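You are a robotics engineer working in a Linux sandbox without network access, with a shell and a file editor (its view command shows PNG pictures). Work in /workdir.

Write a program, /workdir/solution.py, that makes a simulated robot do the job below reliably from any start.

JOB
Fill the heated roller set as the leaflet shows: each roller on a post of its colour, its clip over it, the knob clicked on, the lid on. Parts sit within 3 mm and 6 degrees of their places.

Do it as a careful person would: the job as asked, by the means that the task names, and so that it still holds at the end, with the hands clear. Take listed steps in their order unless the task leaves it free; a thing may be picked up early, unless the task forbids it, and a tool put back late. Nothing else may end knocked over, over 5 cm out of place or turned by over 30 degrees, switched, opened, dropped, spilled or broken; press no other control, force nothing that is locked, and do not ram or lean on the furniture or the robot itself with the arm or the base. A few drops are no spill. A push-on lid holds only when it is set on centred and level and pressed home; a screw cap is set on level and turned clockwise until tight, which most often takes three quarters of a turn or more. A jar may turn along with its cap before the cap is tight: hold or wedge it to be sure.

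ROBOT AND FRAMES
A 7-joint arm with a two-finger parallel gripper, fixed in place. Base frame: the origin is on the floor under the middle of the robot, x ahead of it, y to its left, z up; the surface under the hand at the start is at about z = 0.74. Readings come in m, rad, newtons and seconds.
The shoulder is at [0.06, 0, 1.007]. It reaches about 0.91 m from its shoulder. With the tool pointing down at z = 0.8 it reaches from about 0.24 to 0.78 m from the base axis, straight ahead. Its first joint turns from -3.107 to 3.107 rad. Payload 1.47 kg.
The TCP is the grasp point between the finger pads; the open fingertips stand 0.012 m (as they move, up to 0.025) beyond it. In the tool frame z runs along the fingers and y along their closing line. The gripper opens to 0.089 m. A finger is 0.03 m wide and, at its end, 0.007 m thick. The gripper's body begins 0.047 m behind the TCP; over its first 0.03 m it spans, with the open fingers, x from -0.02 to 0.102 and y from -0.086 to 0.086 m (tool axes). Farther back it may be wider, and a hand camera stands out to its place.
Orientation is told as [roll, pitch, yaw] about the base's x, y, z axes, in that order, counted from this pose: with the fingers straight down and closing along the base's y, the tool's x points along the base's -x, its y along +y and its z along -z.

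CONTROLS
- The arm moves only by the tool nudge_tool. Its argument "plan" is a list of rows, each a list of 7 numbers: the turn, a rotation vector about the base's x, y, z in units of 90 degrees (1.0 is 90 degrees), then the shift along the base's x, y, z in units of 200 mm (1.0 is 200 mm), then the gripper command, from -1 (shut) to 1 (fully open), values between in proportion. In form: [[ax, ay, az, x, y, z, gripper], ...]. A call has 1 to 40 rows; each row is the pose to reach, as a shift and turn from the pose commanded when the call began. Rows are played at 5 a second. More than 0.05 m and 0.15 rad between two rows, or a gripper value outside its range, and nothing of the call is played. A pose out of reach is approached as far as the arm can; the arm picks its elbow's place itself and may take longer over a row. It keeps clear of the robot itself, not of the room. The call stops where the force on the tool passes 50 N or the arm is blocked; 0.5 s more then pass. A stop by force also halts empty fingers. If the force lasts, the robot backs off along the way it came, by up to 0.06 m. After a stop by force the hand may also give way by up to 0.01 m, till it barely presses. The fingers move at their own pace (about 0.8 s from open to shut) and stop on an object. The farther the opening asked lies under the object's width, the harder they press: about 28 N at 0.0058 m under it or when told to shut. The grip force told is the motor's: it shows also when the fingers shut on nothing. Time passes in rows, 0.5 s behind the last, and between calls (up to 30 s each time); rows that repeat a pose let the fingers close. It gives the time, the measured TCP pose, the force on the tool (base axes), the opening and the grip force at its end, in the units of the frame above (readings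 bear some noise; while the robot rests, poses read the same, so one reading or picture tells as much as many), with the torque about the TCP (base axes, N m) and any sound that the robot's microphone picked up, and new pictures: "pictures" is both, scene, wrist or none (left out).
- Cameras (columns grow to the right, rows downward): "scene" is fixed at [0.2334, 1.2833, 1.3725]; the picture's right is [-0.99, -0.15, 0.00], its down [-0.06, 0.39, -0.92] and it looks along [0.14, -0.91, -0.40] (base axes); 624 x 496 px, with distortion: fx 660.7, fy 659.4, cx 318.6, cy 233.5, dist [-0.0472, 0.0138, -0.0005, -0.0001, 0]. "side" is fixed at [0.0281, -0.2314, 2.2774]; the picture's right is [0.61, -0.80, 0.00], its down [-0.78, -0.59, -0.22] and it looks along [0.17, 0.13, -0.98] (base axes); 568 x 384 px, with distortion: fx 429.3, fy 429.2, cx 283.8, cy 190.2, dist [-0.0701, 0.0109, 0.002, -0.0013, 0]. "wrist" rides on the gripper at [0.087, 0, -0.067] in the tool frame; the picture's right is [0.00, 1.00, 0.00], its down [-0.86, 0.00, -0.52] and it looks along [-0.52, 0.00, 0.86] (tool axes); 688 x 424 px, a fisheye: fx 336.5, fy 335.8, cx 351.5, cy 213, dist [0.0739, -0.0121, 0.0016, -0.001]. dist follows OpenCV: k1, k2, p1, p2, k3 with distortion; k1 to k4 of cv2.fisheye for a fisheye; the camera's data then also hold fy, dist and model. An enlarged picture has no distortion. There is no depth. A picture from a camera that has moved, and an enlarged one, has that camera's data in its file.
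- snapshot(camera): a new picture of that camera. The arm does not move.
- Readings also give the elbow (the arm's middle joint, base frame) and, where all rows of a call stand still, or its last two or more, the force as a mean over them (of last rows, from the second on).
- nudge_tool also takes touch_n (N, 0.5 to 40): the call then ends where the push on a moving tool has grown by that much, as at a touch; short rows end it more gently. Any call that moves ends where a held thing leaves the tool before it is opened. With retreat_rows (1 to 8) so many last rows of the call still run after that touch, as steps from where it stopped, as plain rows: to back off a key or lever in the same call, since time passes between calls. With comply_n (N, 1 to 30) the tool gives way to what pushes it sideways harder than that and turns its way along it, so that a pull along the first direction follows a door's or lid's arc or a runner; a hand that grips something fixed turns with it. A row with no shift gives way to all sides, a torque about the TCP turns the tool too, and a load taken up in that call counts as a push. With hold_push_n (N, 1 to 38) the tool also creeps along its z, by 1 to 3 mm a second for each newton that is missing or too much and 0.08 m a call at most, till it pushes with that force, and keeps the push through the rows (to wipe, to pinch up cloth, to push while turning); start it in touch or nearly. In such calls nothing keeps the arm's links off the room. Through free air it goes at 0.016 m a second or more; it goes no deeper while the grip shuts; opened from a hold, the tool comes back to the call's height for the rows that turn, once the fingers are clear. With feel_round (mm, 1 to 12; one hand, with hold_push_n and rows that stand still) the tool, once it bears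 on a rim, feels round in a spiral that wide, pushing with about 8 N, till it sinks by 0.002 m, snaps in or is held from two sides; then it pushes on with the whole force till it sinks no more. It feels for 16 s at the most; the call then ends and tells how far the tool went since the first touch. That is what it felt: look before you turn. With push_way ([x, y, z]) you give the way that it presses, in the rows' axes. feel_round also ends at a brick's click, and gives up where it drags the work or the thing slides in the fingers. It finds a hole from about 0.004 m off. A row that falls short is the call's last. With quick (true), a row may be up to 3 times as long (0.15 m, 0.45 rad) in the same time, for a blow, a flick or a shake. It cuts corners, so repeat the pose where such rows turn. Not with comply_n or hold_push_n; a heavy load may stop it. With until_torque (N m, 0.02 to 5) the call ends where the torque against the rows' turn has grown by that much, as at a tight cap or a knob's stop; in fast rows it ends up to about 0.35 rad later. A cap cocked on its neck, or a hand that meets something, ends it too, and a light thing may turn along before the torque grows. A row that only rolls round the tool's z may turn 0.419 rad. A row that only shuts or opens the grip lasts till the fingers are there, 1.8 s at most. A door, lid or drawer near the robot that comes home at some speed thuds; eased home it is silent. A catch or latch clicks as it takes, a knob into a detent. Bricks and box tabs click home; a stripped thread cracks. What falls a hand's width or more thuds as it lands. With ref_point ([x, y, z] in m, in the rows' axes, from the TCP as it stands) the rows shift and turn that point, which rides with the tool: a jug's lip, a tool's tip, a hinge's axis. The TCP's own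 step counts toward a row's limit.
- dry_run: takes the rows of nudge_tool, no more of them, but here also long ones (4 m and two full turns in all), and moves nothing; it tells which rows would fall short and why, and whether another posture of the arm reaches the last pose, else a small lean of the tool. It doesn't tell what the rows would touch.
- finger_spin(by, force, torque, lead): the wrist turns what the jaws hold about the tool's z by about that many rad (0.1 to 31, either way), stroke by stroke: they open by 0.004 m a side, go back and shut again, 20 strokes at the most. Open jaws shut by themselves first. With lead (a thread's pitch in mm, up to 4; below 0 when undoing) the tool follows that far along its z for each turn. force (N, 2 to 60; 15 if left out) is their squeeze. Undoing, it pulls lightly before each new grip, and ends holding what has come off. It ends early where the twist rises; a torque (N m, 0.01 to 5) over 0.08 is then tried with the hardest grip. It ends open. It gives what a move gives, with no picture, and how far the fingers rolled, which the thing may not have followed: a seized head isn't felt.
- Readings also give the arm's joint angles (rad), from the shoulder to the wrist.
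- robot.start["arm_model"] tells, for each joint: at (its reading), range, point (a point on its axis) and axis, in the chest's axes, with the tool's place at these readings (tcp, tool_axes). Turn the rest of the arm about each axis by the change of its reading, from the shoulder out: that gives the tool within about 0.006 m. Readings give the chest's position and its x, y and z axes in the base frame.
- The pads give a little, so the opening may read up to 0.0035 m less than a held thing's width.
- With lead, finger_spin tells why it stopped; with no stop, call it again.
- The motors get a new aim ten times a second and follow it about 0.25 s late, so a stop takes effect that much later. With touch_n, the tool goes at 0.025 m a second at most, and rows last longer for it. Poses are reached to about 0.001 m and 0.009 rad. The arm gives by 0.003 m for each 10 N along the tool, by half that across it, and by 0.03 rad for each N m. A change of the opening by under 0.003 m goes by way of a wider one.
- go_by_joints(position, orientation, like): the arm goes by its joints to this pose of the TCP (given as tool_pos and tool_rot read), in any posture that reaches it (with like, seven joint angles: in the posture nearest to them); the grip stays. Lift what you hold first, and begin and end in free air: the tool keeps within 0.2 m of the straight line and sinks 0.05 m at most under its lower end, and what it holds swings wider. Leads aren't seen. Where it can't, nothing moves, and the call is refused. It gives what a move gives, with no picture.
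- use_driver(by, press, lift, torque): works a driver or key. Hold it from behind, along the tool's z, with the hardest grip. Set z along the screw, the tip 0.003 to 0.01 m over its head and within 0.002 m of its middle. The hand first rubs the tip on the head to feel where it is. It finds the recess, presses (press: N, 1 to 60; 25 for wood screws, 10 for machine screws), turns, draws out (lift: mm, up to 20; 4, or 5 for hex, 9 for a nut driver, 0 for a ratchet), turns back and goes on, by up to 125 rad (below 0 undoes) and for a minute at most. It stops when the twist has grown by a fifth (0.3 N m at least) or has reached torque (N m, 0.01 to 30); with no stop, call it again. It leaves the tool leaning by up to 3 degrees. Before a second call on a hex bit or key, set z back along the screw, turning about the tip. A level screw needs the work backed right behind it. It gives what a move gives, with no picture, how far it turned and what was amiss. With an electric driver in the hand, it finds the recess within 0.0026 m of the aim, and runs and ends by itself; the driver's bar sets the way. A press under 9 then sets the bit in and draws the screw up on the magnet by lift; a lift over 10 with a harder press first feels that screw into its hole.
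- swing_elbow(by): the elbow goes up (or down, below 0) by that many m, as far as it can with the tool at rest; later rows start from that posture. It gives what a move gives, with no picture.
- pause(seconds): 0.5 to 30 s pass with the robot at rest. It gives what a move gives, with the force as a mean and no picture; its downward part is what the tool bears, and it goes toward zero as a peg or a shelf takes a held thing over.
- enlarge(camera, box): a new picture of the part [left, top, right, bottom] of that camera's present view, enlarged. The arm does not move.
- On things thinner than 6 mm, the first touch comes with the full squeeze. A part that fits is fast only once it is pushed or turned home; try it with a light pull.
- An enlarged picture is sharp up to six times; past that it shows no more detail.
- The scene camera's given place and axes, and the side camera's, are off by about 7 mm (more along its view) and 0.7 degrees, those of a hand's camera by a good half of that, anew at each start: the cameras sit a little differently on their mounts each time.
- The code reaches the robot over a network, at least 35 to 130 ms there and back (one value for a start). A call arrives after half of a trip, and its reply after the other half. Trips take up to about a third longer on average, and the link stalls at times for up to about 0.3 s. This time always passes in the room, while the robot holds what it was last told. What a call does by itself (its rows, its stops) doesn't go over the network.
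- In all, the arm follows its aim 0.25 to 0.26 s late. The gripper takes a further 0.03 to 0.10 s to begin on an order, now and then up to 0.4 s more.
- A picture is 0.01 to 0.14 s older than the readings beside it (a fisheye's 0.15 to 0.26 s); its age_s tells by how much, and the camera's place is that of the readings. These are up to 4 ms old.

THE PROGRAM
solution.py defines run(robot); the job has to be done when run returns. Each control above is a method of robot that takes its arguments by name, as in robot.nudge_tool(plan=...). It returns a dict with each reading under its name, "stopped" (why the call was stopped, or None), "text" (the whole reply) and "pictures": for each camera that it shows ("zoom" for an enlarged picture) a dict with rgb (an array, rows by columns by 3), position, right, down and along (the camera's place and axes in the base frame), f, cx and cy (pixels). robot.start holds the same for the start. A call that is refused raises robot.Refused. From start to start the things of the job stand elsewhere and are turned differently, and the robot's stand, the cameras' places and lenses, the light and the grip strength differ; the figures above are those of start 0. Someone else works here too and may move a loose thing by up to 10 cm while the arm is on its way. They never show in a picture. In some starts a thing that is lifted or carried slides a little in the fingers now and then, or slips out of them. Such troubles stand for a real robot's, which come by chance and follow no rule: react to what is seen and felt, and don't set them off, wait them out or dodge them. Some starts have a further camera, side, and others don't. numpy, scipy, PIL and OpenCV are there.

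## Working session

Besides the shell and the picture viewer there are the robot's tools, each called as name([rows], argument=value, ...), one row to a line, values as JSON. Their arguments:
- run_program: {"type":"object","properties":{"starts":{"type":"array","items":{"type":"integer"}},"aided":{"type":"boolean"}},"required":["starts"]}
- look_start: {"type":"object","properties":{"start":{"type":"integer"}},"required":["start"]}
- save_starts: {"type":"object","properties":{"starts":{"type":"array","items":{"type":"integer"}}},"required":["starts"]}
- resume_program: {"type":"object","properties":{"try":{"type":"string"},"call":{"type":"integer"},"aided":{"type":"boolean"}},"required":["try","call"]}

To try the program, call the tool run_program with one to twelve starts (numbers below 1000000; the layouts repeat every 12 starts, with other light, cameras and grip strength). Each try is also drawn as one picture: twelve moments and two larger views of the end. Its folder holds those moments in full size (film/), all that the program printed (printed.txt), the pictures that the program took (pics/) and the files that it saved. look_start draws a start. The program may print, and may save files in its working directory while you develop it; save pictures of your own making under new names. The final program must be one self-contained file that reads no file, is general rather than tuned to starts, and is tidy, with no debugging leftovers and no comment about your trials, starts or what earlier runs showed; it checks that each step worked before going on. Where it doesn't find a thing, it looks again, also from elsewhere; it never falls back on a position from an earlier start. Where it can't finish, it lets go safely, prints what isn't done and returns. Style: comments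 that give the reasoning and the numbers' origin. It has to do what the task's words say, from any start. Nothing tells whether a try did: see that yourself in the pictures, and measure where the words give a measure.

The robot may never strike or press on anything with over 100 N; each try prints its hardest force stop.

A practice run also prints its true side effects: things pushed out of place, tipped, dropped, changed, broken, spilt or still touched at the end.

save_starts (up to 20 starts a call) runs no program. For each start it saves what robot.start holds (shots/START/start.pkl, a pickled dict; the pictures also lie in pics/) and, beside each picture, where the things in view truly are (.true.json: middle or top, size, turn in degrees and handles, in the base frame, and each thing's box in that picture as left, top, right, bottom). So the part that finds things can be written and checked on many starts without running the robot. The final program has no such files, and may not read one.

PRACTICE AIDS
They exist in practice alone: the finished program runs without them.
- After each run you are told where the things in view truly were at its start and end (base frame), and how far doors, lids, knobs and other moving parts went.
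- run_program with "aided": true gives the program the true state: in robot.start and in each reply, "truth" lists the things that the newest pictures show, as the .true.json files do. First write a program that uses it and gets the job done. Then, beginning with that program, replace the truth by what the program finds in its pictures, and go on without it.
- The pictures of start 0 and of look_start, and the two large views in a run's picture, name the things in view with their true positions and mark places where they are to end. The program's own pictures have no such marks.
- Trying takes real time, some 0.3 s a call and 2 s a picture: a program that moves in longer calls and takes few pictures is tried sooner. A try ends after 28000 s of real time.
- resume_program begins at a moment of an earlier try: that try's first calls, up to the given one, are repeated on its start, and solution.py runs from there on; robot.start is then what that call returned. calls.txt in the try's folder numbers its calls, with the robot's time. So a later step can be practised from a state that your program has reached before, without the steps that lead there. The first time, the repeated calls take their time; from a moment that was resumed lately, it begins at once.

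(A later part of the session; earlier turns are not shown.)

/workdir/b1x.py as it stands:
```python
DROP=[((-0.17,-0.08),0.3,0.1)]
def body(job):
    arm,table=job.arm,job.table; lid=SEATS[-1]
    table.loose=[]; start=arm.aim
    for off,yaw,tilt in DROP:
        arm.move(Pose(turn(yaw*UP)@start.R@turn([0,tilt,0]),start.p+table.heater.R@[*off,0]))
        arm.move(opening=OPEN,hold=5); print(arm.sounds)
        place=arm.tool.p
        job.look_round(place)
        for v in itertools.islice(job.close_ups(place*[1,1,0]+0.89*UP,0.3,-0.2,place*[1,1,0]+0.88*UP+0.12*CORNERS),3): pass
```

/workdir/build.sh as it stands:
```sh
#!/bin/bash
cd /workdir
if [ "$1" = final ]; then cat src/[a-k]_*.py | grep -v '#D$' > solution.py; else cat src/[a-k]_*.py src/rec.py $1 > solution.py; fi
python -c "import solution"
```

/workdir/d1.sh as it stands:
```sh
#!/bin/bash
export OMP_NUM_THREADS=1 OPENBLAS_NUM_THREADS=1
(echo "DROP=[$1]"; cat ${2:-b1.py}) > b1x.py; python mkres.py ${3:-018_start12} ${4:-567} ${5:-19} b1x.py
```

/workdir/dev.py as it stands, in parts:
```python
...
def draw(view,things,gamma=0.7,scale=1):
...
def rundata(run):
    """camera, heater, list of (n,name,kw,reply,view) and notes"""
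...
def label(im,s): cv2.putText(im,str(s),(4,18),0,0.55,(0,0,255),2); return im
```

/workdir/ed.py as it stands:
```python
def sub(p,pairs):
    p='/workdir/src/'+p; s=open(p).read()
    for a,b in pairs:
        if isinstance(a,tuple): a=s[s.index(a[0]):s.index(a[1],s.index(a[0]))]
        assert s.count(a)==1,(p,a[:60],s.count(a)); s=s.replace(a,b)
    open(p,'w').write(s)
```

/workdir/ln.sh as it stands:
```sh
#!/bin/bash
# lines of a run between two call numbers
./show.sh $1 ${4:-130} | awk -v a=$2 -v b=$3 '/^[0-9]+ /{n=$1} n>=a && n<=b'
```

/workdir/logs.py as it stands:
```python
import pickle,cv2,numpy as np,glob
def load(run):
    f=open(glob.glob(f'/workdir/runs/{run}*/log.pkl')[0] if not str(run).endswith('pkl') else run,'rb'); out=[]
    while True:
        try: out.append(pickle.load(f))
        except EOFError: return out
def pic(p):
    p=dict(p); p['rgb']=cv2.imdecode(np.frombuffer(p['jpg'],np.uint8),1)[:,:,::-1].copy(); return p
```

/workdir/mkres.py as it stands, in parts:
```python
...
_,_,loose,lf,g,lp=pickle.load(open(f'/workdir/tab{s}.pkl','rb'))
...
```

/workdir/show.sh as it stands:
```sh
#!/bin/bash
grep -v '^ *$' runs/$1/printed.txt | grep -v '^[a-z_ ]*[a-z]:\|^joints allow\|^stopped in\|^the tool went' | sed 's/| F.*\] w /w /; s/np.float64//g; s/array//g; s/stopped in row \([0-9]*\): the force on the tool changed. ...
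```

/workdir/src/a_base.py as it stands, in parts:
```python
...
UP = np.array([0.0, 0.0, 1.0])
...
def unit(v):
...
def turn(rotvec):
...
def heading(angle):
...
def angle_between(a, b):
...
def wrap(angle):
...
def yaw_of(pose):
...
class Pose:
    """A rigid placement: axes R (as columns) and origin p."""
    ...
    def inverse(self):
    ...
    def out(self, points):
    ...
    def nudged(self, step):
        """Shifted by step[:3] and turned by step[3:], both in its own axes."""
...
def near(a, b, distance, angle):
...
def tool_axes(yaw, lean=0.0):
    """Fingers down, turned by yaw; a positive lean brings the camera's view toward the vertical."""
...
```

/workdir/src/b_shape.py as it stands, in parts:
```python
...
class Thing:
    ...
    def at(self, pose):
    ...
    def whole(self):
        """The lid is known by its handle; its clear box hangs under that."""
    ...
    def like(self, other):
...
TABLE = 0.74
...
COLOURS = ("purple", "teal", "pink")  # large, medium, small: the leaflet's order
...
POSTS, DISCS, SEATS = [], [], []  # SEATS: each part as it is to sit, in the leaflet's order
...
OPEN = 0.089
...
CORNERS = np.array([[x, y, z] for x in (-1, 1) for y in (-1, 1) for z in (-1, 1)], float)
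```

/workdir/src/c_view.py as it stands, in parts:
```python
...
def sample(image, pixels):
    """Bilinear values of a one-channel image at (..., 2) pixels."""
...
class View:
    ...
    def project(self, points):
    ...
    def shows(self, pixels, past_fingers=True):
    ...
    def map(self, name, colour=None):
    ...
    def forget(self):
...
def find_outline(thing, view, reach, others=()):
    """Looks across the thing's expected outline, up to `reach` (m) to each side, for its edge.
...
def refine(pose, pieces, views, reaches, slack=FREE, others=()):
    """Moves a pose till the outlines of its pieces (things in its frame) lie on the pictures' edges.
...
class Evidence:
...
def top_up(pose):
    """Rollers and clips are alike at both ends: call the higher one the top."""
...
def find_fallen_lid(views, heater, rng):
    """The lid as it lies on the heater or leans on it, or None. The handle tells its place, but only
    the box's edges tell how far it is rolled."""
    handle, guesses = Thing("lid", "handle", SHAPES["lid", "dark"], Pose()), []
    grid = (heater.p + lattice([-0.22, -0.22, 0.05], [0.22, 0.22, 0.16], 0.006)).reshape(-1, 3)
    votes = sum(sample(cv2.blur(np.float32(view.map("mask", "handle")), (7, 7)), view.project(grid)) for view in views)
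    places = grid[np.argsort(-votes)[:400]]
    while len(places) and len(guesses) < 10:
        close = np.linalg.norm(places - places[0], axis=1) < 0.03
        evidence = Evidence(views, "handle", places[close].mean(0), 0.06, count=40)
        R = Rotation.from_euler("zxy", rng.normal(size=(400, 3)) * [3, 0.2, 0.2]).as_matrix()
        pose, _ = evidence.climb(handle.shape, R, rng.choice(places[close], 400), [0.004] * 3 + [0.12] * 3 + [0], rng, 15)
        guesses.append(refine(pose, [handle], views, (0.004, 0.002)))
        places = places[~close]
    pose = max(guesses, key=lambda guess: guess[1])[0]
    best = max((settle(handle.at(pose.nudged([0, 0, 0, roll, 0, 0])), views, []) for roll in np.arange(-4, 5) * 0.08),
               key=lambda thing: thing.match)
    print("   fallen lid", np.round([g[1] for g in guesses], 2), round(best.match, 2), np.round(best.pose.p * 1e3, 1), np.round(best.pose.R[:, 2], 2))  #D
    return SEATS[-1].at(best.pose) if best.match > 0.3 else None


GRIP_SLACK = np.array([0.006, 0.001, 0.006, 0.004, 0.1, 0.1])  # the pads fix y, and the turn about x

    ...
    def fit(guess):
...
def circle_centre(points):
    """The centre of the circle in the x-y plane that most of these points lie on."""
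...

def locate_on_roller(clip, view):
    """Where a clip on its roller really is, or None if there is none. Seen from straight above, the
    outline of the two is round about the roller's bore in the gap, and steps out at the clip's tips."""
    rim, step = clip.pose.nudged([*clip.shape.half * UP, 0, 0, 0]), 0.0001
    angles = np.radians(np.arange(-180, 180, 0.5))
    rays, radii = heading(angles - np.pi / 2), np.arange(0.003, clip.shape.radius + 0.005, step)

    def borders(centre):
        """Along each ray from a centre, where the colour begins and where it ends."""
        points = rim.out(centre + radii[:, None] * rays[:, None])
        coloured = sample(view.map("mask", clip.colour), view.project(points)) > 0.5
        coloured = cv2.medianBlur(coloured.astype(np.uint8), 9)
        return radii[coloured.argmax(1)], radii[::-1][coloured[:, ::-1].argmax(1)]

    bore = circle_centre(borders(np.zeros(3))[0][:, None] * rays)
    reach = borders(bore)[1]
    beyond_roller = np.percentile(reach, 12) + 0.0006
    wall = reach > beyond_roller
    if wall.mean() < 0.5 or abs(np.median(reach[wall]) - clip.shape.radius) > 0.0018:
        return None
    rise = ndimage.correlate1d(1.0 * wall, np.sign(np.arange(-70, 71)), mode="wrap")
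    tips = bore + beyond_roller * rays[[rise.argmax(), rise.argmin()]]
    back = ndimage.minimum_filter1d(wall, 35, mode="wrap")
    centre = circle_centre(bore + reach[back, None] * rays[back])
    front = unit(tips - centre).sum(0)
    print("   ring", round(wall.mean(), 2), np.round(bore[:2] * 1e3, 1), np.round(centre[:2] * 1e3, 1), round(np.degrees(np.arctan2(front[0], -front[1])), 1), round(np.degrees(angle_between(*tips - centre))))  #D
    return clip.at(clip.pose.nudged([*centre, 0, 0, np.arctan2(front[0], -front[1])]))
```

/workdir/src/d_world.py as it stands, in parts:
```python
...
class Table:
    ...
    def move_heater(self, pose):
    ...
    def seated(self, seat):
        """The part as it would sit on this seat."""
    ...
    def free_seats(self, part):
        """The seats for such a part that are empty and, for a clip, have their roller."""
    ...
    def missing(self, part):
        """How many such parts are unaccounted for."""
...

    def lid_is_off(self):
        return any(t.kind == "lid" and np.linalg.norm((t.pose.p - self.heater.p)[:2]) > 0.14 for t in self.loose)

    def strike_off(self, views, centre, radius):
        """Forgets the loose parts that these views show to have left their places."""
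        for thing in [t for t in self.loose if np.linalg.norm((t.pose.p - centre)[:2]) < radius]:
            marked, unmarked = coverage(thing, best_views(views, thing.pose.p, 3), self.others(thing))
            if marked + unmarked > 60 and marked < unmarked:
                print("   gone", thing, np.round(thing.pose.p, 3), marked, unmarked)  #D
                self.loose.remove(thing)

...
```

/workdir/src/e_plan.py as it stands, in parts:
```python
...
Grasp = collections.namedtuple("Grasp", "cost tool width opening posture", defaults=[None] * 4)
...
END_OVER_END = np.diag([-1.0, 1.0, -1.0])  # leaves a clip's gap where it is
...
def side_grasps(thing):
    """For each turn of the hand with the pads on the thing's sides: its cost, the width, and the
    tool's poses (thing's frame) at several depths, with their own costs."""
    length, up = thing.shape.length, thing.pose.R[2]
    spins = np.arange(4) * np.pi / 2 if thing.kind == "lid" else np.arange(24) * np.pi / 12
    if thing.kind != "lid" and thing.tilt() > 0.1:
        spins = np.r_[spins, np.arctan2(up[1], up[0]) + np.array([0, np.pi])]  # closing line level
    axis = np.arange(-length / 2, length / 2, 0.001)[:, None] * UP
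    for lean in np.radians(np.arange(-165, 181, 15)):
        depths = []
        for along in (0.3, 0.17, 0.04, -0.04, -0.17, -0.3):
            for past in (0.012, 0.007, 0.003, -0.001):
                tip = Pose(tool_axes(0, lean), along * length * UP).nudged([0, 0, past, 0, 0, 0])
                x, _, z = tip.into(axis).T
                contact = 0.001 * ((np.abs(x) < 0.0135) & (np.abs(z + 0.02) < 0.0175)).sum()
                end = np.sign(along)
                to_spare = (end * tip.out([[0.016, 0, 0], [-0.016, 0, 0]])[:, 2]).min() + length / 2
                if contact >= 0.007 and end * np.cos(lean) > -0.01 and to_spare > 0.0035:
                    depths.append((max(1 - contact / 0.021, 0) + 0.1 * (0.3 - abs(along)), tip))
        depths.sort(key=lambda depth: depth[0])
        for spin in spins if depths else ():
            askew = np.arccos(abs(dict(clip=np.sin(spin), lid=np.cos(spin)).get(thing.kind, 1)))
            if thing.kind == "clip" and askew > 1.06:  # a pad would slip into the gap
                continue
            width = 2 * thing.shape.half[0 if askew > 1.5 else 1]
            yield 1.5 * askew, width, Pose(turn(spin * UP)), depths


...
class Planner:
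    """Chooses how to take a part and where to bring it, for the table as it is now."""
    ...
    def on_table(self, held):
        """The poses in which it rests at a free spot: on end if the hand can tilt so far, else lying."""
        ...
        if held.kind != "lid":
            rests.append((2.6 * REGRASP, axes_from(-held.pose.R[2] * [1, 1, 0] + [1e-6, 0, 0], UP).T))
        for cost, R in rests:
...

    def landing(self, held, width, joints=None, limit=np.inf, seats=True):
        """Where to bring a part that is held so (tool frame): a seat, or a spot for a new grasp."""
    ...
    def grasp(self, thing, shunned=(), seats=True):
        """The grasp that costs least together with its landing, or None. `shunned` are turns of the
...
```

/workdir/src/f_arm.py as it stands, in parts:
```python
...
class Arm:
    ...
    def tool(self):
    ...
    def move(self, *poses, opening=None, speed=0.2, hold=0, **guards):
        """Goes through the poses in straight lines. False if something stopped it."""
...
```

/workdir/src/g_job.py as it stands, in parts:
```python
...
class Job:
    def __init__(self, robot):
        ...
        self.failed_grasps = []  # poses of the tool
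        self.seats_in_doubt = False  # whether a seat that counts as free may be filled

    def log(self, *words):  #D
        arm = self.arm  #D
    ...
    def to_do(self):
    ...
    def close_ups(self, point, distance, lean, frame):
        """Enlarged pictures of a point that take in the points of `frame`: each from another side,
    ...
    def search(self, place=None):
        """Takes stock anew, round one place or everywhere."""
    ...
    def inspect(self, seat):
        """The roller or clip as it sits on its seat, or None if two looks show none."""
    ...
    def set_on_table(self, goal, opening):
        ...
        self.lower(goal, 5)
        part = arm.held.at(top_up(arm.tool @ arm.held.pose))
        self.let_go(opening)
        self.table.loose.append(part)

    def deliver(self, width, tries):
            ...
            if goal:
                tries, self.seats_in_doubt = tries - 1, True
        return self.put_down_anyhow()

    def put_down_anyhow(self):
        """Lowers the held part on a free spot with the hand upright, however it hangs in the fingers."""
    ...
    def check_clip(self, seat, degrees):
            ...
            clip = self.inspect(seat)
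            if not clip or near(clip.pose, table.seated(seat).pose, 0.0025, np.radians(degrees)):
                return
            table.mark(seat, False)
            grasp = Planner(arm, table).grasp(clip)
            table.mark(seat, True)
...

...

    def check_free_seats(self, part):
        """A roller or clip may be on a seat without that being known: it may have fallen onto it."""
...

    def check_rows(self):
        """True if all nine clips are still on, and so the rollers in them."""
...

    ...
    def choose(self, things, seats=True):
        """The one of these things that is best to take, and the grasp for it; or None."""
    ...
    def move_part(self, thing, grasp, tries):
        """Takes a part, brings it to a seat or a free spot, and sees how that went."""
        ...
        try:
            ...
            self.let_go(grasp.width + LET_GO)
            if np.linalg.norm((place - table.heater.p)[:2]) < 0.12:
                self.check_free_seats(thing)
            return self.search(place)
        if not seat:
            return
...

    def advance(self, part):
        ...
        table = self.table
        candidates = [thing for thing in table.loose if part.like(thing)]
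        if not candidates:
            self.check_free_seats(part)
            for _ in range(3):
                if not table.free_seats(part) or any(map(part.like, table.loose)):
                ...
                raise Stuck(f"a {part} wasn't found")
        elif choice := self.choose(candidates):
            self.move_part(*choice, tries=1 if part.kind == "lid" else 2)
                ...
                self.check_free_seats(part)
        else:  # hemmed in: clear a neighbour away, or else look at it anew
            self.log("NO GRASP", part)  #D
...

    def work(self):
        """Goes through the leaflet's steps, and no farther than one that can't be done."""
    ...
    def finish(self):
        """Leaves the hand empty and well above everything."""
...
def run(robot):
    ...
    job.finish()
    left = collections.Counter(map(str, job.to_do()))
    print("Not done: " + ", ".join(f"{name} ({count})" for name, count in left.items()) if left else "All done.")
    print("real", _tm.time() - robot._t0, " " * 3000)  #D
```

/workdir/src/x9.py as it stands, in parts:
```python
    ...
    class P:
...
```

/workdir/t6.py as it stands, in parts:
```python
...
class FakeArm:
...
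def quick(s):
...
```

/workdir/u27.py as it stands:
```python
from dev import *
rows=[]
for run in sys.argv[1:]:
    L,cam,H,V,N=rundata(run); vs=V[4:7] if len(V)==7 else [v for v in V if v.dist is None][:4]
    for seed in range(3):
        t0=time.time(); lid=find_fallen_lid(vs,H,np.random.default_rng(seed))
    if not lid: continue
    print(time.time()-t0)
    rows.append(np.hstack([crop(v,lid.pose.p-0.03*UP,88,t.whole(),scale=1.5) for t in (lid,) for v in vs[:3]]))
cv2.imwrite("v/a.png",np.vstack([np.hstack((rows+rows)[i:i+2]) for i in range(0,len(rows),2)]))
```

```bash
cd /workdir && export OMP_NUM_THREADS=1 OPENBLAS_NUM_THREADS=1 && python - <<'E'
from ed import sub
sub('c_view.py',[
(('    votes = sum(sample(cv2.blur','    while len(places)'),'''    votes = [sample(cv2.blur(np.float32(view.map("mask", "handle") * view.map("clear")), (7, 7)), pixels) * view.shows(pixels)
             for view in views for pixels in [view.project(grid)]]
    places = grid[np.argsort(-sum(votes))[:400]]
'''),
(('        guesses.append(refine(pose, [handle]','GRIP_SLACK = '),'''        pose, _ = refine(pose, [handle], views, (0.004, 0.002))
        guesses.append((sum(len(find_outline(handle.at(pose), view, 0.001)[0]) for view in views), pose))
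        places = places[~close]
    _, pose = max(guesses, key=lambda guess: guess[0])
    pose, support = max((refine(pose.nudged([0, 0, 0, roll, 0, 0]), handle.whole(), views, (0.008, 0.004, 0.002, 0.0015))
                         for roll in np.arange(-4, 5) * 0.08), key=lambda fit: fit[1])
    print("   fallen lid", [g[0] for g in guesses], round(support, 2), np.round(pose.p * 1e3, 1), np.round(pose.R[:, 2], 2))  #D
    return SEATS[-1].at(pose) if support > 0.4 else None


'''),
])
sub('d_world.py',[
(('    def lid_is_off(self):','    def strike_off'),'''    def lid_is_off(self):
        """On the table or a board, the lid's handle is under 0.1 high."""
        return any(thing.kind == "lid" and thing.pose.p[2] < TABLE + 0.11 for thing in self.loose)

'''),
])
sub('g_job.py',[
(('    def check_free_seats(self, part):','    def check_rows'),'''    def check_heater_for(self, part):
        """A part may be on the heater without that being known: it may have fallen onto it."""
        table, self.seats_in_doubt = self.table, False
        if part.colour in COLOURS:
            for seat in table.free_seats(part):
                self.inspect(seat)
        elif part.kind == "lid" and table.missing(part):
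            top = table.heater.p + 0.1 * UP
            views = list(itertools.islice(self.close_ups(top, 0.32, -0.15, top + 0.2 * CORNERS), 4))
            if lid := views and find_fallen_lid(views, table.heater, self.rng):
                table.loose.append(lid)

'''),
(('            if np.linalg.norm((place - table.heater.p)[:2]) < 0.12:','        if not seat:'),'''            if np.linalg.norm((place - table.heater.p)[:2]) < 0.12 + 0.12 * (thing.kind == "lid"):
                self.check_heater_for(thing)
            return self.search(place)
'''),
('''            self.check_free_seats(part)
            for _ in range(3):''','''            self.check_heater_for(part)
            for _ in range(3):'''),
(('        elif choice := self.choose(candidates):','        else:  # hemmed in'),'''        elif choice := self.choose(candidates, seats=tries > 0):
            self.move_part(*choice, tries)
            if self.seats_in_doubt:
                self.check_heater_for(part)
'''),
('''        candidates = [thing for thing in table.loose if part.like(thing)]
''','''        candidates = [thing for thing in table.loose if part.like(thing)]
        # A lid that has struck the clips may have turned them. It goes back on the table till they are checked.
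        tries = int(table.lid_is_off()) if part.kind == "lid" else 2
'''),
])
E
python u27.py 019_start12 020_start12 021_start12 022_start12
cat > b2.py <<'E'
def body(job):
    arm,table=job.arm,job.table; part=job.to_do()[0]
    table.loose=[t for t in table.loose if not t.like(part)]; start=arm.aim
    for off,yaw,tilt in DROP:
        arm.move(Pose(turn(yaw*UP)@start.R@turn([0,tilt,0]),start.p+table.heater.R@[*off,0]))
        arm.move(opening=OPEN,hold=5); print(arm.sounds)
    def pick(*a):
        del job.pick; raise Dropped
    job.pick=pick; job.move_part(part,Grasp(0,None,0.015),1)
    job.get_to_know=lambda:None
    try: job.work()
    except Stuck as e: print('Stopped',e)
    job.finish(); print('left',list(map(str,job.to_do())))
E
./d1.sh "((0.012,0.008),0.05,0)" b2.py
```

```text
   fallen lid [172, 46, 51, 36, 55, 171, 49, 12, 67, 57] 0.68 [377.6 -56.1 878.8] [ 0.02 -0.03  1.  ]
   fallen lid [172, 63, 28, 29, 76, 172, 60, 23, 56, 57] 0.68 [377.6 -56.1 878.9] [ 0.02 -0.03  1.  ]
   fallen lid [172, 47, 39, 28, 77, 95, 60, 35, 66, 51] 0.67 [377.6 -56.1 878.8] [ 0.02 -0.03  1.  ]
4.208137273788452
   fallen lid [203, 201, 36, 58, 202, 52, 60, 54, 54, 70] 0.63 [ 316.1 -150.6  881.7] [-0.23 -0.53  0.82]
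   fallen lid [201, 199, 32, 58, 137, 66, 39, 21, 62, 48] 0.52 [ 316.3 -150.9  882. ] [-0.21 -0.53  0.82]
   fallen lid [201, 203, 36, 68, 202, 46, 50, 24, 69, 70] 0.63 [ 316.2 -150.7  881.8] [-0.23 -0.53  0.82]
4.128567218780518
   fallen lid [202, 202, 92, 30, 55, 90, 159, 76, 34, 69] 0.73 [ 384.  -211.6  875. ] [ 0.07 -0.56  0.83]
   fallen lid [201, 201, 89, 66, 88, 66, 201, 78, 30, 71] 0.73 [ 384.  -211.6  875. ] [ 0.07 -0.56  0.83]
   fallen lid [202, 201, 90, 35, 31, 73, 175, 73, 33, 72] 0.73 [ 384.  -211.6  875. ] [ 0.07 -0.56  0.83]
4.506425380706787
   fallen lid [204, 203, 44, 75, 77, 95, 202, 68, 65, 42] 0.82 [ 392.  -252.4  857.3] [-0.02 -0.23  0.97]
   fallen lid [204, 204, 48, 66, 74, 95, 203, 66, 66, 44] 0.82 [ 392.  -252.3  857.3] [-0.02 -0.22  0.97]
   fallen lid [204, 203, 53, 70, 69, 77, 203, 58, 55, 52] 0.82 [ 392.  -252.3  857.3] [-0.01 -0.23  0.97]
3.997086763381958
```

resume_program(try="018_start12", call=567)

```text
start 12: the program ran to its end; ended at 1205 s after 247 calls; force stops 0; side effects: none; picture: runs/023_start12/film.png
truly, at the start (base frame, m): roller heater middle [0.393, -0.057, 0.79], turned 65.0 degrees; small heated roller middle [0.314, 0.38, 0.779], turned -59.0 degrees; small roller clip middle [0.251, -0.304, 0.768], turned 120.0 degrees; small heated roller middle [0.413, 0.221, 0.779], turned -169.0 degrees; small roller clip middle [0.368, -0.4, 0.776], turned -20.0 degrees; small heated roller middle [0.306, 0.184, 0.779], turned 97.0 degrees; small roller clip middle [0.647, -0.186, 0.752], turned -30.0 degrees; medium heated roller middle [0.71, 0.309, 0.771], turned -179.0 degrees; medium roller clip middle [0.447, -0.399, 0.776], turned -48.0 degrees; medium heated roller middle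 [0.274, 0.079, 0.754], turned -35.0 degrees; medium roller clip middle [0.457, -0.594, 0.768], turned -84.0 degrees; medium heated roller middle [0.482, 0.237, 0.779], turned 17.0 degrees; medium roller clip middle [0.346, -0.53, 0.768], turned -176.0 degrees; large heated roller middle [0.613, 0.28, 0.779], turned 70.0 degrees; large roller clip middle [0.458, 0.475, 0.768], turned -28.0 degrees; large heated roller middle [0.541, 0.451, 0.757], turned 179.0 degrees
truly, at the end (base frame, m): roller heater middle [0.393, -0.056, 0.79], turned 65.0 degrees; small heated roller middle [0.394, -0.123, 0.819], turned 178.0 degrees; small roller clip middle [0.392, -0.123, 0.816], turned 72.0 degrees; small heated roller middle [0.419, -0.068, 0.819], turned 158.0 degrees; small roller clip middle [0.418, -0.067, 0.816], turned 65.0 degrees; small heated roller middle [0.444, -0.014, 0.819], turned 81.0 degrees; small roller clip middle [0.443, -0.013, 0.816], turned -114.0 degrees; medium heated roller middle [0.403, 0.005, 0.819], turned -122.0 degrees; medium roller clip middle [0.374, -0.048, 0.816], turned 64.0 degrees; medium heated roller middle [0.352, -0.104, 0.819], turned 147.0 degrees; medium roller clip middle [0.401, 0.006, 0.816], turned 65.0 degrees; medium heated roller middle [0.378, -0.049, 0.819], turned 13.0 degrees; medium roller clip middle [0.35, -0.107, 0.816], turned 165.0 degrees; large heated roller middle [0.357, 0.026, 0.819], turned 9.0 degrees; large roller clip middle [0.304, -0.082, 0.816], turned 66.0 degrees; large heated roller middle [0.307, -0.083, 0.819], turned 29.0 degrees
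```

```bash
cd /workdir && ./show.sh 023_start12 130 | grep -v "heater \[\|ring\|inspected.*True" | head -70; ./d1.sh "((-0.04,0.02),0.3,0)" b2.py
```

```text
2 853.6 DROPPED [ 0.371 -0.032  0.996]  w 0.0883 
   fallen lid [246, 248, 54, 96, 78, 82, 100, 249, 78, 90] 0.67 [378.  -56.2 879.2] [ 0.02 -0.03  1.  ]
17 874.2 SEARCH [ 0.3713 -0.0324  0.9961] w 0.0888 
30 894.9 PICK lid [ 0.378 -0.056  0.879] tilt 2 hand 2 cost 3.43 0.031 w 0.0888 
35 901.2 look [0.1 0.3 2. ] [ 0.9 -0.1  0.1] 0.72 w 0.0306 
36 903.4 down [ 0.3 -1.4  0.4] w 0.0306 
37 904.5 shut [-0.1 -1.1  1.2] 0.015 w 0.0162 
38 905.9 landing ((3.03), None, ([ 0.343, -0.387,  0.839])) w 0.0162 
41 909.7 in hand [0.6 0.4 1.5] [-0.1 -0.4  0.1] 0.81 w 0.0162 
42 916.2 lowered [0.6 1.6 1. ]  w 0.0162 TOUCH
62 934.4 STRAIGHTEN 1.5198892490153266 w 0.0886 
66 944.8 down [-0.3  0.2  0. ] w 0.0435 
67 946.0 shut [-0.6  0.2  0. ] 0.0356 w 0.0351 
76 956.5 STRAIGHTEN 1.093371064042211 w 0.0891 
80 965.0 down [ 0.6 -0.4  0.7] w 0.043 
81 966.1 shut [ 0.6 -0.4  0.7] 0.0356 w 0.036 
90 977.0 STRAIGHTEN 1.9704379715242422 w 0.0886 
94 986.1 down [ 1.3 -0.6  0.8] w 0.044 
95 987.2 shut [ 1.4 -0.7  1. ] 0.0356 w 0.0354 
108 1002.2 STRAIGHTEN 1.4288958307970159 w 0.0888 
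112 1010.2 down [ 0.4  1.6 -0.1] w 0.0432 
113 1011.6 shut [0.3 1.5 0. ] 0.0356 w 0.0354 
122 1020.4 STRAIGHTEN 2.6806872136207227 w 0.0888 
127 1032.5 down [0.  0.8 0.3] w 0.043 
128 1033.6 shut [-0.3  0.8  0. ] 0.0356 w 0.0357 
137 1045.6 STRAIGHTEN 3.8263140550550534 w 0.0885 
141 1055.1 down [ 0.4 -1.1  1.6] w 0.052 
142 1056.6 shut [ 0.4 -1.   1.8] 0.0356 w 0.0354 
151 1066.8 STRAIGHTEN 2.606048012279028 w 0.0888 
155 1075.9 down [-0.7  0.8 -0.1] w 0.0461 
156 1077.4 shut [-0.7  0.8 -0.1] 0.0296 w 0.0296 
165 1087.4 STRAIGHTEN 1.7146425253990423 w 0.0889 
169 1095.5 down [-0.4  0.4 -0.2] w 0.0375 
170 1096.6 shut [-0.3  0.3 -0.1] 0.0296 w 0.0299 
180 1115.3 STRAIGHTEN 1.1039935016662605 w 0.0886 
184 1124.4 down [-0.3 -0.1 -0.2] w 0.0456 
185 1125.5 shut [-0.3 -0.1  0. ] 0.0296 w 0.0295 
194 1134.2 STRAIGHTEN 0.9344741716657714 w 0.0886 
198 1141.6 down [-1.   0.4  0.4] w 0.0461 
199 1142.7 shut [-1.   0.3  0.4] 0.0296 w 0.029 
212 1154.4 STRAIGHTEN 1.0314879513944217 w 0.0888 
216 1161.7 down [ 0.8 -0.   0.6] w 0.0452 
217 1163.2 shut [ 0.8 -0.   0.8] 0.0296 w 0.0294 
226 1172.8 PICK lid [ 0.344 -0.386  0.84 ] tilt 0 hand 0 cost 0.44 0.031 w 0.089 
232 1181.3 look [-1.3 -0.2 -0.8] [ 0.1  0.1 -0. ] 0.81 w 0.0314 
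233 1183.3 down [-0.8 -1.2 -0.6] w 0.0314 
234 1184.3 shut [-0.5 -1.  -0.7] 0.015 w 0.0163 
235 1185.8 landing ((0.03), (0.0), ([ 0.373, -0.047,  0.871])) w 0.0163 
238 1189.0 in hand [ 0.9 -0.  -0.6] [ 0.1 -0.  -0.1] 0.79 w 0.0163 
239 1194.7 lowered [ 1.8 -0.3  7.6]  w 0.0163 TOUCH
240 1197.5 felt [-0.4 -0.   0.7]  w 0.0163 stopped in row 6: it sank and bears again, or is held from two sides; the commanded pos
245 1203.5 lowered [0.8 0.4 0.5]  w 0.0003 TOUCH
left []
```

resume_program(try="018_start12", call=567)

```text
start 12: the program ran to its end; ended at 1065 s after 159 calls; force stops 0; side effects: none; picture: runs/024_start12/film.png
truly, at the start (base frame, m): roller heater middle [0.393, -0.057, 0.79], turned 65.0 degrees; small heated roller middle [0.314, 0.38, 0.779], turned -59.0 degrees; small roller clip middle [0.251, -0.304, 0.768], turned 120.0 degrees; small heated roller middle [0.413, 0.221, 0.779], turned -169.0 degrees; small roller clip middle [0.368, -0.4, 0.776], turned -20.0 degrees; small heated roller middle [0.306, 0.184, 0.779], turned 97.0 degrees; small roller clip middle [0.647, -0.186, 0.752], turned -30.0 degrees; medium heated roller middle [0.71, 0.309, 0.771], turned -179.0 degrees; medium roller clip middle [0.447, -0.399, 0.776], turned -48.0 degrees; medium heated roller middle [0.274, 0.079, 0.754], turned -35.0 degrees; medium roller clip middle [0.457, -0.594, 0.768], turned -84.0 degrees; medium heated roller middle [0.482, 0.237, 0.779], turned 17.0 degrees; medium roller clip middle [0.346, -0.53, 0.768], turned -176.0 degrees; large heated roller middle [0.613, 0.28, 0.779], turned 70.0 degrees; large roller clip middle [0.458, 0.475, 0.768], turned -28.0 degrees; large heated roller middle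 [0.541, 0.451, 0.757], turned 179.0 degrees
truly, at the end (base frame, m): roller heater middle [0.393, -0.057, 0.79], turned 66.0 degrees; small heated roller middle [0.394, -0.123, 0.819], turned 154.0 degrees; small roller clip middle [0.391, -0.122, 0.816], turned 66.0 degrees; small heated roller middle [0.419, -0.068, 0.819], turned 170.0 degrees; small roller clip middle [0.418, -0.067, 0.816], turned 67.0 degrees; small heated roller middle [0.444, -0.014, 0.819], turned 83.0 degrees; small roller clip middle [0.44, -0.012, 0.816], turned -115.0 degrees; medium heated roller middle [0.403, 0.005, 0.819], turned -129.0 degrees; medium roller clip middle [0.375, -0.048, 0.816], turned 49.0 degrees; medium heated roller middle [0.353, -0.105, 0.819], turned 76.0 degrees; medium roller clip middle [0.4, 0.005, 0.816], turned 66.0 degrees; medium heated roller middle [0.377, -0.05, 0.819], turned 13.0 degrees; medium roller clip middle [0.35, -0.103, 0.816], turned 64.0 degrees; large heated roller middle [0.357, 0.026, 0.819], turned 14.0 degrees; large roller clip middle [0.304, -0.083, 0.816], turned 65.0 degrees; large heated roller middle [0.307, -0.084, 0.819], turned 30.0 degrees
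```

```bash
cd /workdir && ./show.sh 024_start12 130 | grep -v "heater \[\|ring\|inspected.*True" | head -70
```

```text
2 853.2 DROPPED [ 0.338 -0.074  0.996]  w 0.0882 
   fallen lid [272, 270, 270, 271, 94, 87, 82, 78, 96, 75] 0.68 [ 315.8 -149.6  881.9] [-0.23 -0.52  0.82]
18 875.8 SEARCH [ 0.3379 -0.0737  0.9962] w 0.0886 
31 896.1 PICK lid [ 0.316 -0.15   0.882] tilt 35 hand 35 cost 6.41 0.031 w 0.0886 
36 903.5   anew 0.51 0.2 [11.4 -7.4 18.1] w 0.0309 
36 903.5 look [-0.2 -1.6  2.8] [-0.5 -0.4  0.2] 0.51 w 0.0309 
37 906.5 down [-1.   0.6 -0.3] w 0.0309 
38 907.6 shut [-0.7  0.4  0.1] 0.015 w 0.0162 
39 909.3 landing ((3.02), None, ([ 0.343, -0.387,  0.839])) w 0.0162 
42 912.1 in hand [ 1.3 -0.   2.1] [ 0.  -0.4  0.1] 0.78 w 0.0162 
43 918.8 lowered [0.5 0.7 1.4]  w 0.0162 TOUCH
56 931.1 STRAIGHTEN 3.7330999532908926 w 0.0883 
60 940.8 down [-0.7  0.3 -1.2] w 0.0576 
61 942.3 shut [-0.8  0.3 -0.7] 0.0416 w 0.0412 
70 952.9 STRAIGHTEN 3.6684142709535297 w 0.0889 
74 961.0 down [ 0.7 -1.2  0.6] w 0.0497 
75 962.5 shut [ 0.9 -1.2  0.7] 0.0416 w 0.0412 
96 982.6 STRAIGHTEN 1.7189373398679386 w 0.089 
100 992.2 down [ 1.2 -0.8  0.2] w 0.0438 
101 993.6 shut [ 1.2 -0.4  0.4] 0.0356 w 0.0359 
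122 1012.7 STRAIGHTEN 1.3980866170640494 w 0.0882 
126 1021.8 down [ 0.2  1.8 -0.5] w 0.0461 
127 1022.9 shut [-0.2  0.8 -0.3] 0.0296 w 0.0298 
140 1034.6 PICK lid [ 0.344 -0.387  0.84 ] tilt 0 hand 0 cost 0.46 0.031 w 0.0887 
145 1042.3 look [-1.2  1.3 -1.2] [-0.2 -0.   0.1] 0.73 w 0.031 
146 1044.4 down [0.1 0.5 0.5] w 0.031 
147 1045.8 shut [-0.   0.7  0.4] 0.015 w 0.016 
148 1047.3 landing ((0.06), (0.0), ([ 0.372, -0.047,  0.871])) w 0.016 
151 1051.0 in hand [ 1.9  0.2 -1. ] [ 0.1 -0.3  0.1] 0.75 w 0.016 
152 1057.3 lowered [0.8 0.9 1.4]  w 0.016 TOUCH
157 1062.8 lowered [ 0.7 -0.6  0.4]  w 0.0 
left []
```

```bash
cd /workdir && export OMP_NUM_THREADS=1 OPENBLAS_NUM_THREADS=1 && ./show.sh 024_start12 70 | grep "ring\|inspected" | paste - - | cut -c1-120; ./ln.sh 018_start12 518 560 70 | grep "ring\|inspected" | paste - - | cut -c1-120; python u17.py 320 024_start12:56,70,96,106,122:teal 023_start12:62,76,90,108,122:teal
```

```text
   ring 0.72 [ 0.3 -0.7] [-0.2 -0.7] -0.6 99	52 928.1 inspected purple clip -0.06 True w 0.089 
   ring 0.63 [ 1.2 -0.2] [-0.7 -1.3] 73.2 157	56 931.1 inspected purple clip 0.0 True w 0.0883 
   ring 0.72 [-0.6 -0.2] [-0.3  0.2] -59.4 99	70 952.9 inspected purple clip 0.0 True w 0.0889 
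   ring 0.71 [-0.3  0.6] [0.  1.8] 0.1 99	84 974.4 inspected purple clip 0.0 True w 0.089 
   ring 0.73 [ 0.2 -0.2] [-0.  -0.5] 0.4 99	88 977.0 inspected purple clip 0.06 True w 0.089 
   ring 0.61 [0.9 1.5] [0.5 0.7] -1.6 99	92 980.0 inspected teal clip -0.06 True w 0.089 
   ring 0.8 [ 1.1 -0.1] [0.3 1.2] 14.5 65	96 982.6 inspected teal clip 0.0 True w 0.089 
   ring 0.8 [ 0.9 -0.2] [0.1 0.5] -1.4 69	110 1004.4 inspected teal clip 0.0 True w 0.0887 
   ring 0.73 [-0.5  0.4] [-1.2  0.1] 0.6 99	114 1007.0 inspected teal clip 0.06 True w 0.0885 
   ring 0.72 [0.7 0.5] [0.3 1.1] 0.7 98	118 1010.0 inspected pink clip -0.06 True w 0.0882 
   ring 0.74 [0.5 0.7] [1.4 0.3] -10.0 96	122 1012.7 inspected pink clip 0.0 True w 0.0882 
   ring 0.74 [ 0.7 -0. ] [ 1.2 -0.7] 1.3 98	136 1031.8 inspected pink clip 0.0 True w 0.0887 
   ring 0.69 [ 0.3 -0.4] [-0.1  1.9] -0.7 97	140 1034.6 inspected pink clip 0.06 True w 0.0887 
525 805.0 inspected purple clip -0.06 True w 0.0887 	   ring 0.73 [ 0.5 -0.1] [ 0.6 -0.5] 0.9 100
529 807.5 inspected purple clip 0.0 True w 0.0887 	   ring 0.73 [-0.8  0. ] [-1.5 -0.2] -0.3 99
533 810.2 inspected purple clip 0.06 True w 0.0887 	   ring 0.72 [-0.3  0.6] [-0.7  0.7] -1.1 98
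537 813.0 inspected teal clip -0.06 True w 0.0887 	   ring 0.72 [0.5 0.7] [1.1 0.9] -0.8 99
541 815.6 inspected teal clip 0.0 True w 0.0887 	   ring 0.73 [-0.4  0.5] [-0.   0.2] -0.4 100
545 818.3 inspected teal clip 0.06 True w 0.0887 	   ring 0.74 [0.6 1. ] [1.  0.9] -1.5 95
549 821.2 inspected pink clip -0.06 True w 0.0887 	   ring 0.75 [-0.2  0. ] [-0.1 -0.7] -0.6 96
553 823.8 inspected pink clip 0.0 True w 0.0887 	   ring 0.72 [-0.7  0.9] [-1.   1.4] -0.2 97
557 826.6 inspected pink clip 0.06 True w 0.0887 	
```

View /workdir/v/a.png

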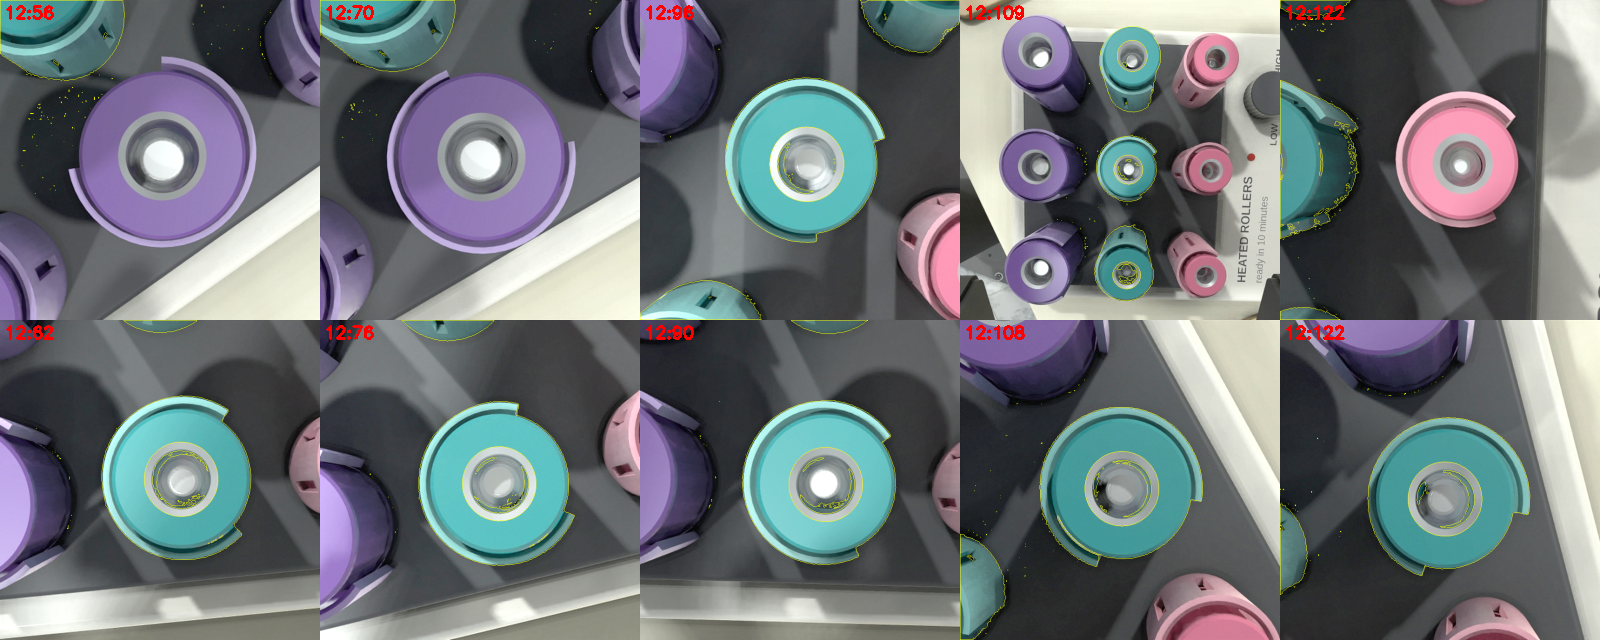

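```bash
cd /workdir && export OMP_NUM_THREADS=1 OPENBLAS_NUM_THREADS=1 && python - <<'E'
s=open('src/c_view.py').read(); old=s[s.index('def locate_on_roller'):]
open('old_ring.py','w').write(old.replace('def locate_on_roller','def old_ring'))
new='''def locate_on_roller(clip, view):
    """Where a clip on its roller really is, or None if there is none. Seen from straight above, the
    outline of the two steps out at the clip's tips, which are 100 degrees apart. Each step is the
    wall's 2 mm or more, less 0.6 mm since the roller's top is nearer to the camera."""
    rim = clip.pose.nudged([*clip.shape.half * UP, 0, 0, 0])
    rays = heading(np.radians(np.arange(0, 360, 0.5)))
    radii = clip.shape.radius + np.arange(0.005, -0.009, -0.0001)
    coloured = sample(view.map("mask", clip.colour), view.project(rim.out(radii[:, None] * rays[:, None]))) > 0.5
    reach = radii[cv2.medianBlur(coloured.astype(np.uint8), 9).argmax(1)]
    rise = ndimage.correlate1d(reach, np.sign(np.arange(-24, 25)) / 24, mode="wrap")
    pairs = np.array([(i, (i + apart) % len(rays)) for i in range(len(rays)) for apart in range(160, 241)])
    first, last = pairs[(rise[pairs[:, 1]] - rise[pairs[:, 0]]).argmax()]
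    back = np.arange(last + 15, last + (first - last) % len(rays) - 15) % len(rays)
    wall = reach[back, None] * rays[back]
    centre = circle_centre(wall)
    radius = np.median(np.linalg.norm(wall - centre, axis=1))
    tips = (ndimage.uniform_filter1d(reach, 49, mode="wrap")[:, None] * rays)[[first, last]] - centre
    front = unit(tips).sum(0)
    print("   ring", np.round(np.r_[rise[[first, last]], radius - clip.shape.radius, centre[:2]] * 1e3, 1), round(np.degrees(np.arctan2(front[0], -front[1])), 1), round(np.degrees(angle_between(*tips))))  #D
    if min(-rise[first], rise[last]) < 0.0007 or abs(radius - clip.shape.radius) > 0.0015:
        return None
    return clip.at(clip.pose.nudged([*centre, 0, 0, np.arctan2(front[0], -front[1])]))
'''
open('src/c_view.py','w').write(s.replace(old,new))
E
cat > u28.py <<'E'
from dev import *
import io,contextlib,re
exec(open('old_ring.py').read())
R=[]; bad=[]
for run in sorted(r[5:] for p in sys.argv[1:] for r in glob.glob('runs/'+p+'*')):
    L,cam,H,V,N=rundata(run)
    for n,kw,r,i in N:
        if kw=='down' and SEATS[r[2]].kind=='clip' and i<len(V) and V[i].n==n+1:
            clip=SEATS[r[2]].at(Pose(r[0],r[1])@SEATS[r[2]].pose); f=io.StringIO()
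            with contextlib.redirect_stdout(f): a=old_ring(clip,V[i]); b=locate_on_roller(clip,V[i])
            l=f.getvalue().splitlines(); x=list(map(float,re.findall(r'-?\d+\.?\d*',l[-1])))
            d=np.degrees(wrap(yaw_of(a.pose)-yaw_of(b.pose))) if a and b else 99
            if b: R.append(x+[d])
            if abs(d)>1.5 or abs(x[-1]-99)>4: print(run,n+1,clip,*l); bad.append(label(cv2.resize(draw(V[i],[]),(200,200),interpolation=3),f'{run[:3]}/{run[9:]}:{n+1}'))
            V[i].forget()
R=np.array(R); print(len(R)); print(np.percentile(R,[0,2,50,98,100],axis=0))
while len(bad)%8: bad.append(bad[0]*0)
if bad: cv2.imwrite('v/a.png',np.vstack([np.hstack(bad[i:i+8]) for i in range(0,len(bad),8)]))
E
python u28.py 017 018 023 024
```

```text
018_start13 569 pink clip    ring 0.75 [-0.6  0.3] [-1.1 -0.3] 2.0 95    ring [-3.1  2.4  0.4 -1.1 -0.3] 0.3 98
023_start12 62 teal clip    ring 0.77 [-0.2 -0.6] [0.7 0.2] -9.9 77    ring [-2.8  3.1  0.3  0.8  0.2] 0.8 98
023_start12 76 teal clip    ring 0.81 [1.4 0.8] [-0.3  0.1] 30.7 63    ring [-2.8  2.5  0.3 -0.3  0.1] 13.4 99
023_start12 90 teal clip    ring 0.55 [1.5 1. ] [0.1 0.7] -123.3 178    ring [-2.2  2.5  0.3  0.1  0.7] -13.0 99
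023_start12 108 teal clip    ring 0.8 [-1.5  0.4] [-0.3  0.4] -12.6 71    ring [-2.9  2.5  0.3 -0.3  0.4] 1.9 100
023_start12 122 teal clip    ring 0.58 [-1.4  0.2] [ 1.  -0.2] -54.6 168    ring [-2.3  3.4  0.3  1.  -0.2] 14.3 99
023_start12 151 pink clip    ring 0.66 [ 1.6 -0.2] [1.8 0. ] 60.8 109    ring [-2.2  2.9  0.4 -0.4  0.9] -110.7 97
023_start12 180 pink clip    ring 0.78 [-0.8  2.4] [-0.1  1.4] -6.7 85    ring [-3.7  2.8  0.4 -0.1  1.4] 0.4 98
023_start12 194 pink clip    ring 0.7 [0.9 0.4] [0.5 3. ] 1.2 89    ring [-2.7  2.5  0.3  0.5  3. ] -1.4 98
024_start12 56 purple clip    ring 0.63 [ 1.2 -0.2] [-0.7 -1.3] 74.0 156    ring [-3.1  2.3  0.3 -0.7 -1.4] 14.2 100
024_start12 96 teal clip    ring 0.8 [ 1.  -0.2] [0.3 1.2] 13.9 66    ring [-2.   2.8  0.3  0.3  1.2] -2.1 98
024_start12 110 teal clip    ring 0.8 [ 0.9 -0.2] [0.1 0.5] -1.3 68    ring [-2.5  3.1  0.4  0.1  0.5] -16.4 98
361
[[  -3.8     1.4     0.1    -1.8    -1.6  -175.1    96.   -110.28]
 [  -3.6     1.5     0.2    -1.5    -1.4    -2.8    97.     -0.98]
 [  -2.5     2.5     0.3    -0.1     0.1     0.1    99.     -0.21]
 [  -1.6     3.58    0.4     1.4     2.4     1.9   100.      1.4 ]
 [  -1.2     3.9     0.4     1.7     3.     69.7   101.    171.5 ]]
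```

```bash
cd /workdir && export OMP_NUM_THREADS=1 OPENBLAS_NUM_THREADS=1 && python - <<'E'
from ed import sub
sub('g_job.py',[
('''        self.seats_in_doubt = False  # whether a seat that counts as free may be filled
''','''        self.seats_in_doubt = False  # whether a seat that counts as free may be filled
        self.askew = set()  # the seats whose clips weren't straight when last seen
'''),
('''            if not clip or near(clip.pose, table.seated(seat).pose, 0.0025, np.radians(degrees)):
                return
''','''            if not clip or near(clip.pose, table.seated(seat).pose, 0.0025, np.radians(degrees)):
                return self.askew.discard(seat)
            self.askew.add(seat)
'''),
('''        part = arm.held.at(top_up(arm.tool @ arm.held.pose))
''','''        pose = arm.tool @ arm.held.pose
        part = arm.held.at(top_up(pose) if arm.held.colour in COLOURS else pose)
'''),
('''                tries, self.seats_in_doubt = tries - 1, True
''','''                tries, self.seats_in_doubt = tries - 1, True
                if arm.held.kind == "knob" and not tries:  # then its hole is at the other end
                    arm.held = arm.held.at(arm.held.pose @ Pose(END_OVER_END))
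'''),
('''    left = collections.Counter(map(str, job.to_do()))
''','''    left = collections.Counter([str(seat) for seat in job.to_do()] + [f"{seat} set straight" for seat in job.askew])
'''),
])
E
cat > u29.py <<'E'
from t6 import *
L,cam,H,V,N=rundata('018_start13')
for n,kw,r,i in N:
    if kw=='down' and SEATS[r[2]].kind=='roller':
        s=SEATS[r[2]+3]; print(locate_on_roller(s.at(Pose(r[0],r[1])@s.pose),V[i-1]))
st,T=quick(0); T.filled=SEATS[:18]; T.loose=[t for t in T.loose if t.colour=='dark']; T.move_heater(T.heater)
k=[t for t in T.loose if t.kind=='knob'][0]; T.loose.remove(k); k=k.at(k.pose@Pose(END_OVER_END))
for i in range(4):
    T.loose.append(k); P=Planner(FakeArm(st),T); g=P.grasp(k); T.loose.remove(k)
    if not g: print('none'); break
    l=Planner(FakeArm(st),T).landing(k.at(g.tool.inverse()),g.width)
    print(np.degrees(k.tilt()),g.cost,g.width,np.degrees(angle_between((k.pose@g.tool).R[:,2],-UP)),np.degrees(angle_between((l.pose@g.tool).R[:,2],-UP)),l.seat,l.pose.p)
    if l.seat: break
    k=k.at(l.pose)
E
python u29.py | paste - - | cut -c1-250
```

```text
   ring [-0.1  0.1 -1.8 -0.2 -0.1] 146.8 113	None
   ring [-0.3  0.2 -1.9  0.2  0.6] -71.5 116	None
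   ring [-0.3  0.1 -1.9  0.4  0.5] -74.7 97	None
   ring [-0.2  0.1 -1.9 -0.   0.2] -20.8 119	None
   ring [-0.3  0.1 -1.9 -0.3  0.2] -77.3 98	None
   ring [-0.3  0.6 -1.8 -0.2  0.6] -8.8 116	None
   ring [-0.7  0.1 -1.9 -0.6  0.7] -19.8 117	None
   ring [-0.3  0.3 -1.6 -0.7  0.2] -15.9 120	None
   ring [-1.6  0.1 -1.5 -1.2  0.5] -10.6 108	None
none	
```

```bash
cd /workdir && export OMP_NUM_THREADS=1 OPENBLAS_NUM_THREADS=1 && python - <<'E'
from ed import sub
sub('e_plan.py',[
('''        depths.sort(key=lambda depth: depth[0])
''','''        if thing.kind == "knob" and np.isclose(abs(np.cos(lean)), 0.5):
            # To turn it over: only so do the pads' corners clear the table both as it stands and as it lies.
            depths.append((0.8, Pose(tool_axes(0, lean), 0.022 * np.cos(lean) * UP).nudged([0, 0, 0.0055, 0, 0, 0])))
        depths.sort(key=lambda depth: depth[0])
'''),
])
E
python u29.py | tail -4 | grep -v "ring\|None$"
cat > b3.py <<'E'
def body(job):
    for t in job.table.loose:
        if t.kind=='knob': t.pose=t.pose@Pose(END_OVER_END)
    job.get_to_know=lambda:None; job.check_rows=lambda:True
    job.to_do=lambda:[s for s in SEATS[:19] if s not in job.table.filled]
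    try: job.work()
    except Stuck as e: print('Stopped',e)
    job.finish(); print('left',list(map(str,job.to_do())))
E
python mkres.py 018_start12 500 18 b3.py
```

```text
180.0 10.710432006590914 0.03 59.999999999811834 30.000000000049596 None [ 0.34 -0.39  0.76]
90.0 9.362535125333379 0.03 30.000000000000004 30.00000000004962 None [ 0.34 -0.39  0.76]
90.0 9.36253512519933 0.03 30.000000000000004 30.00000000004962 None [ 0.34 -0.39  0.76]
90.0 9.36253512506528 0.03 30.000000000000004 30.00000000004962 None [ 0.34 -0.39  0.76]
```

```bash
cd /workdir && export OMP_NUM_THREADS=1 OPENBLAS_NUM_THREADS=1 && sed -i 's/rests.append((2.6 \* REGRASP/rests.append((3.5 * REGRASP/' src/e_plan.py && python u29.py | tail -4 | grep -v "ring\|None$"; python mkres.py 018_start12 500 18 b3.py
```

```text
180.0 13.410432006590913 0.03 59.999999999811834 30.000000000049596 None [ 0.34 -0.39  0.76]
90.0 12.062535125333378 0.03 30.000000000000004 30.00000000004962 None [ 0.34 -0.39  0.76]
90.0 12.062535125199329 0.03 30.000000000000004 30.00000000004962 None [ 0.34 -0.39  0.76]
90.0 12.06253512506528 0.03 30.000000000000004 30.00000000004962 None [ 0.34 -0.39  0.76]
```

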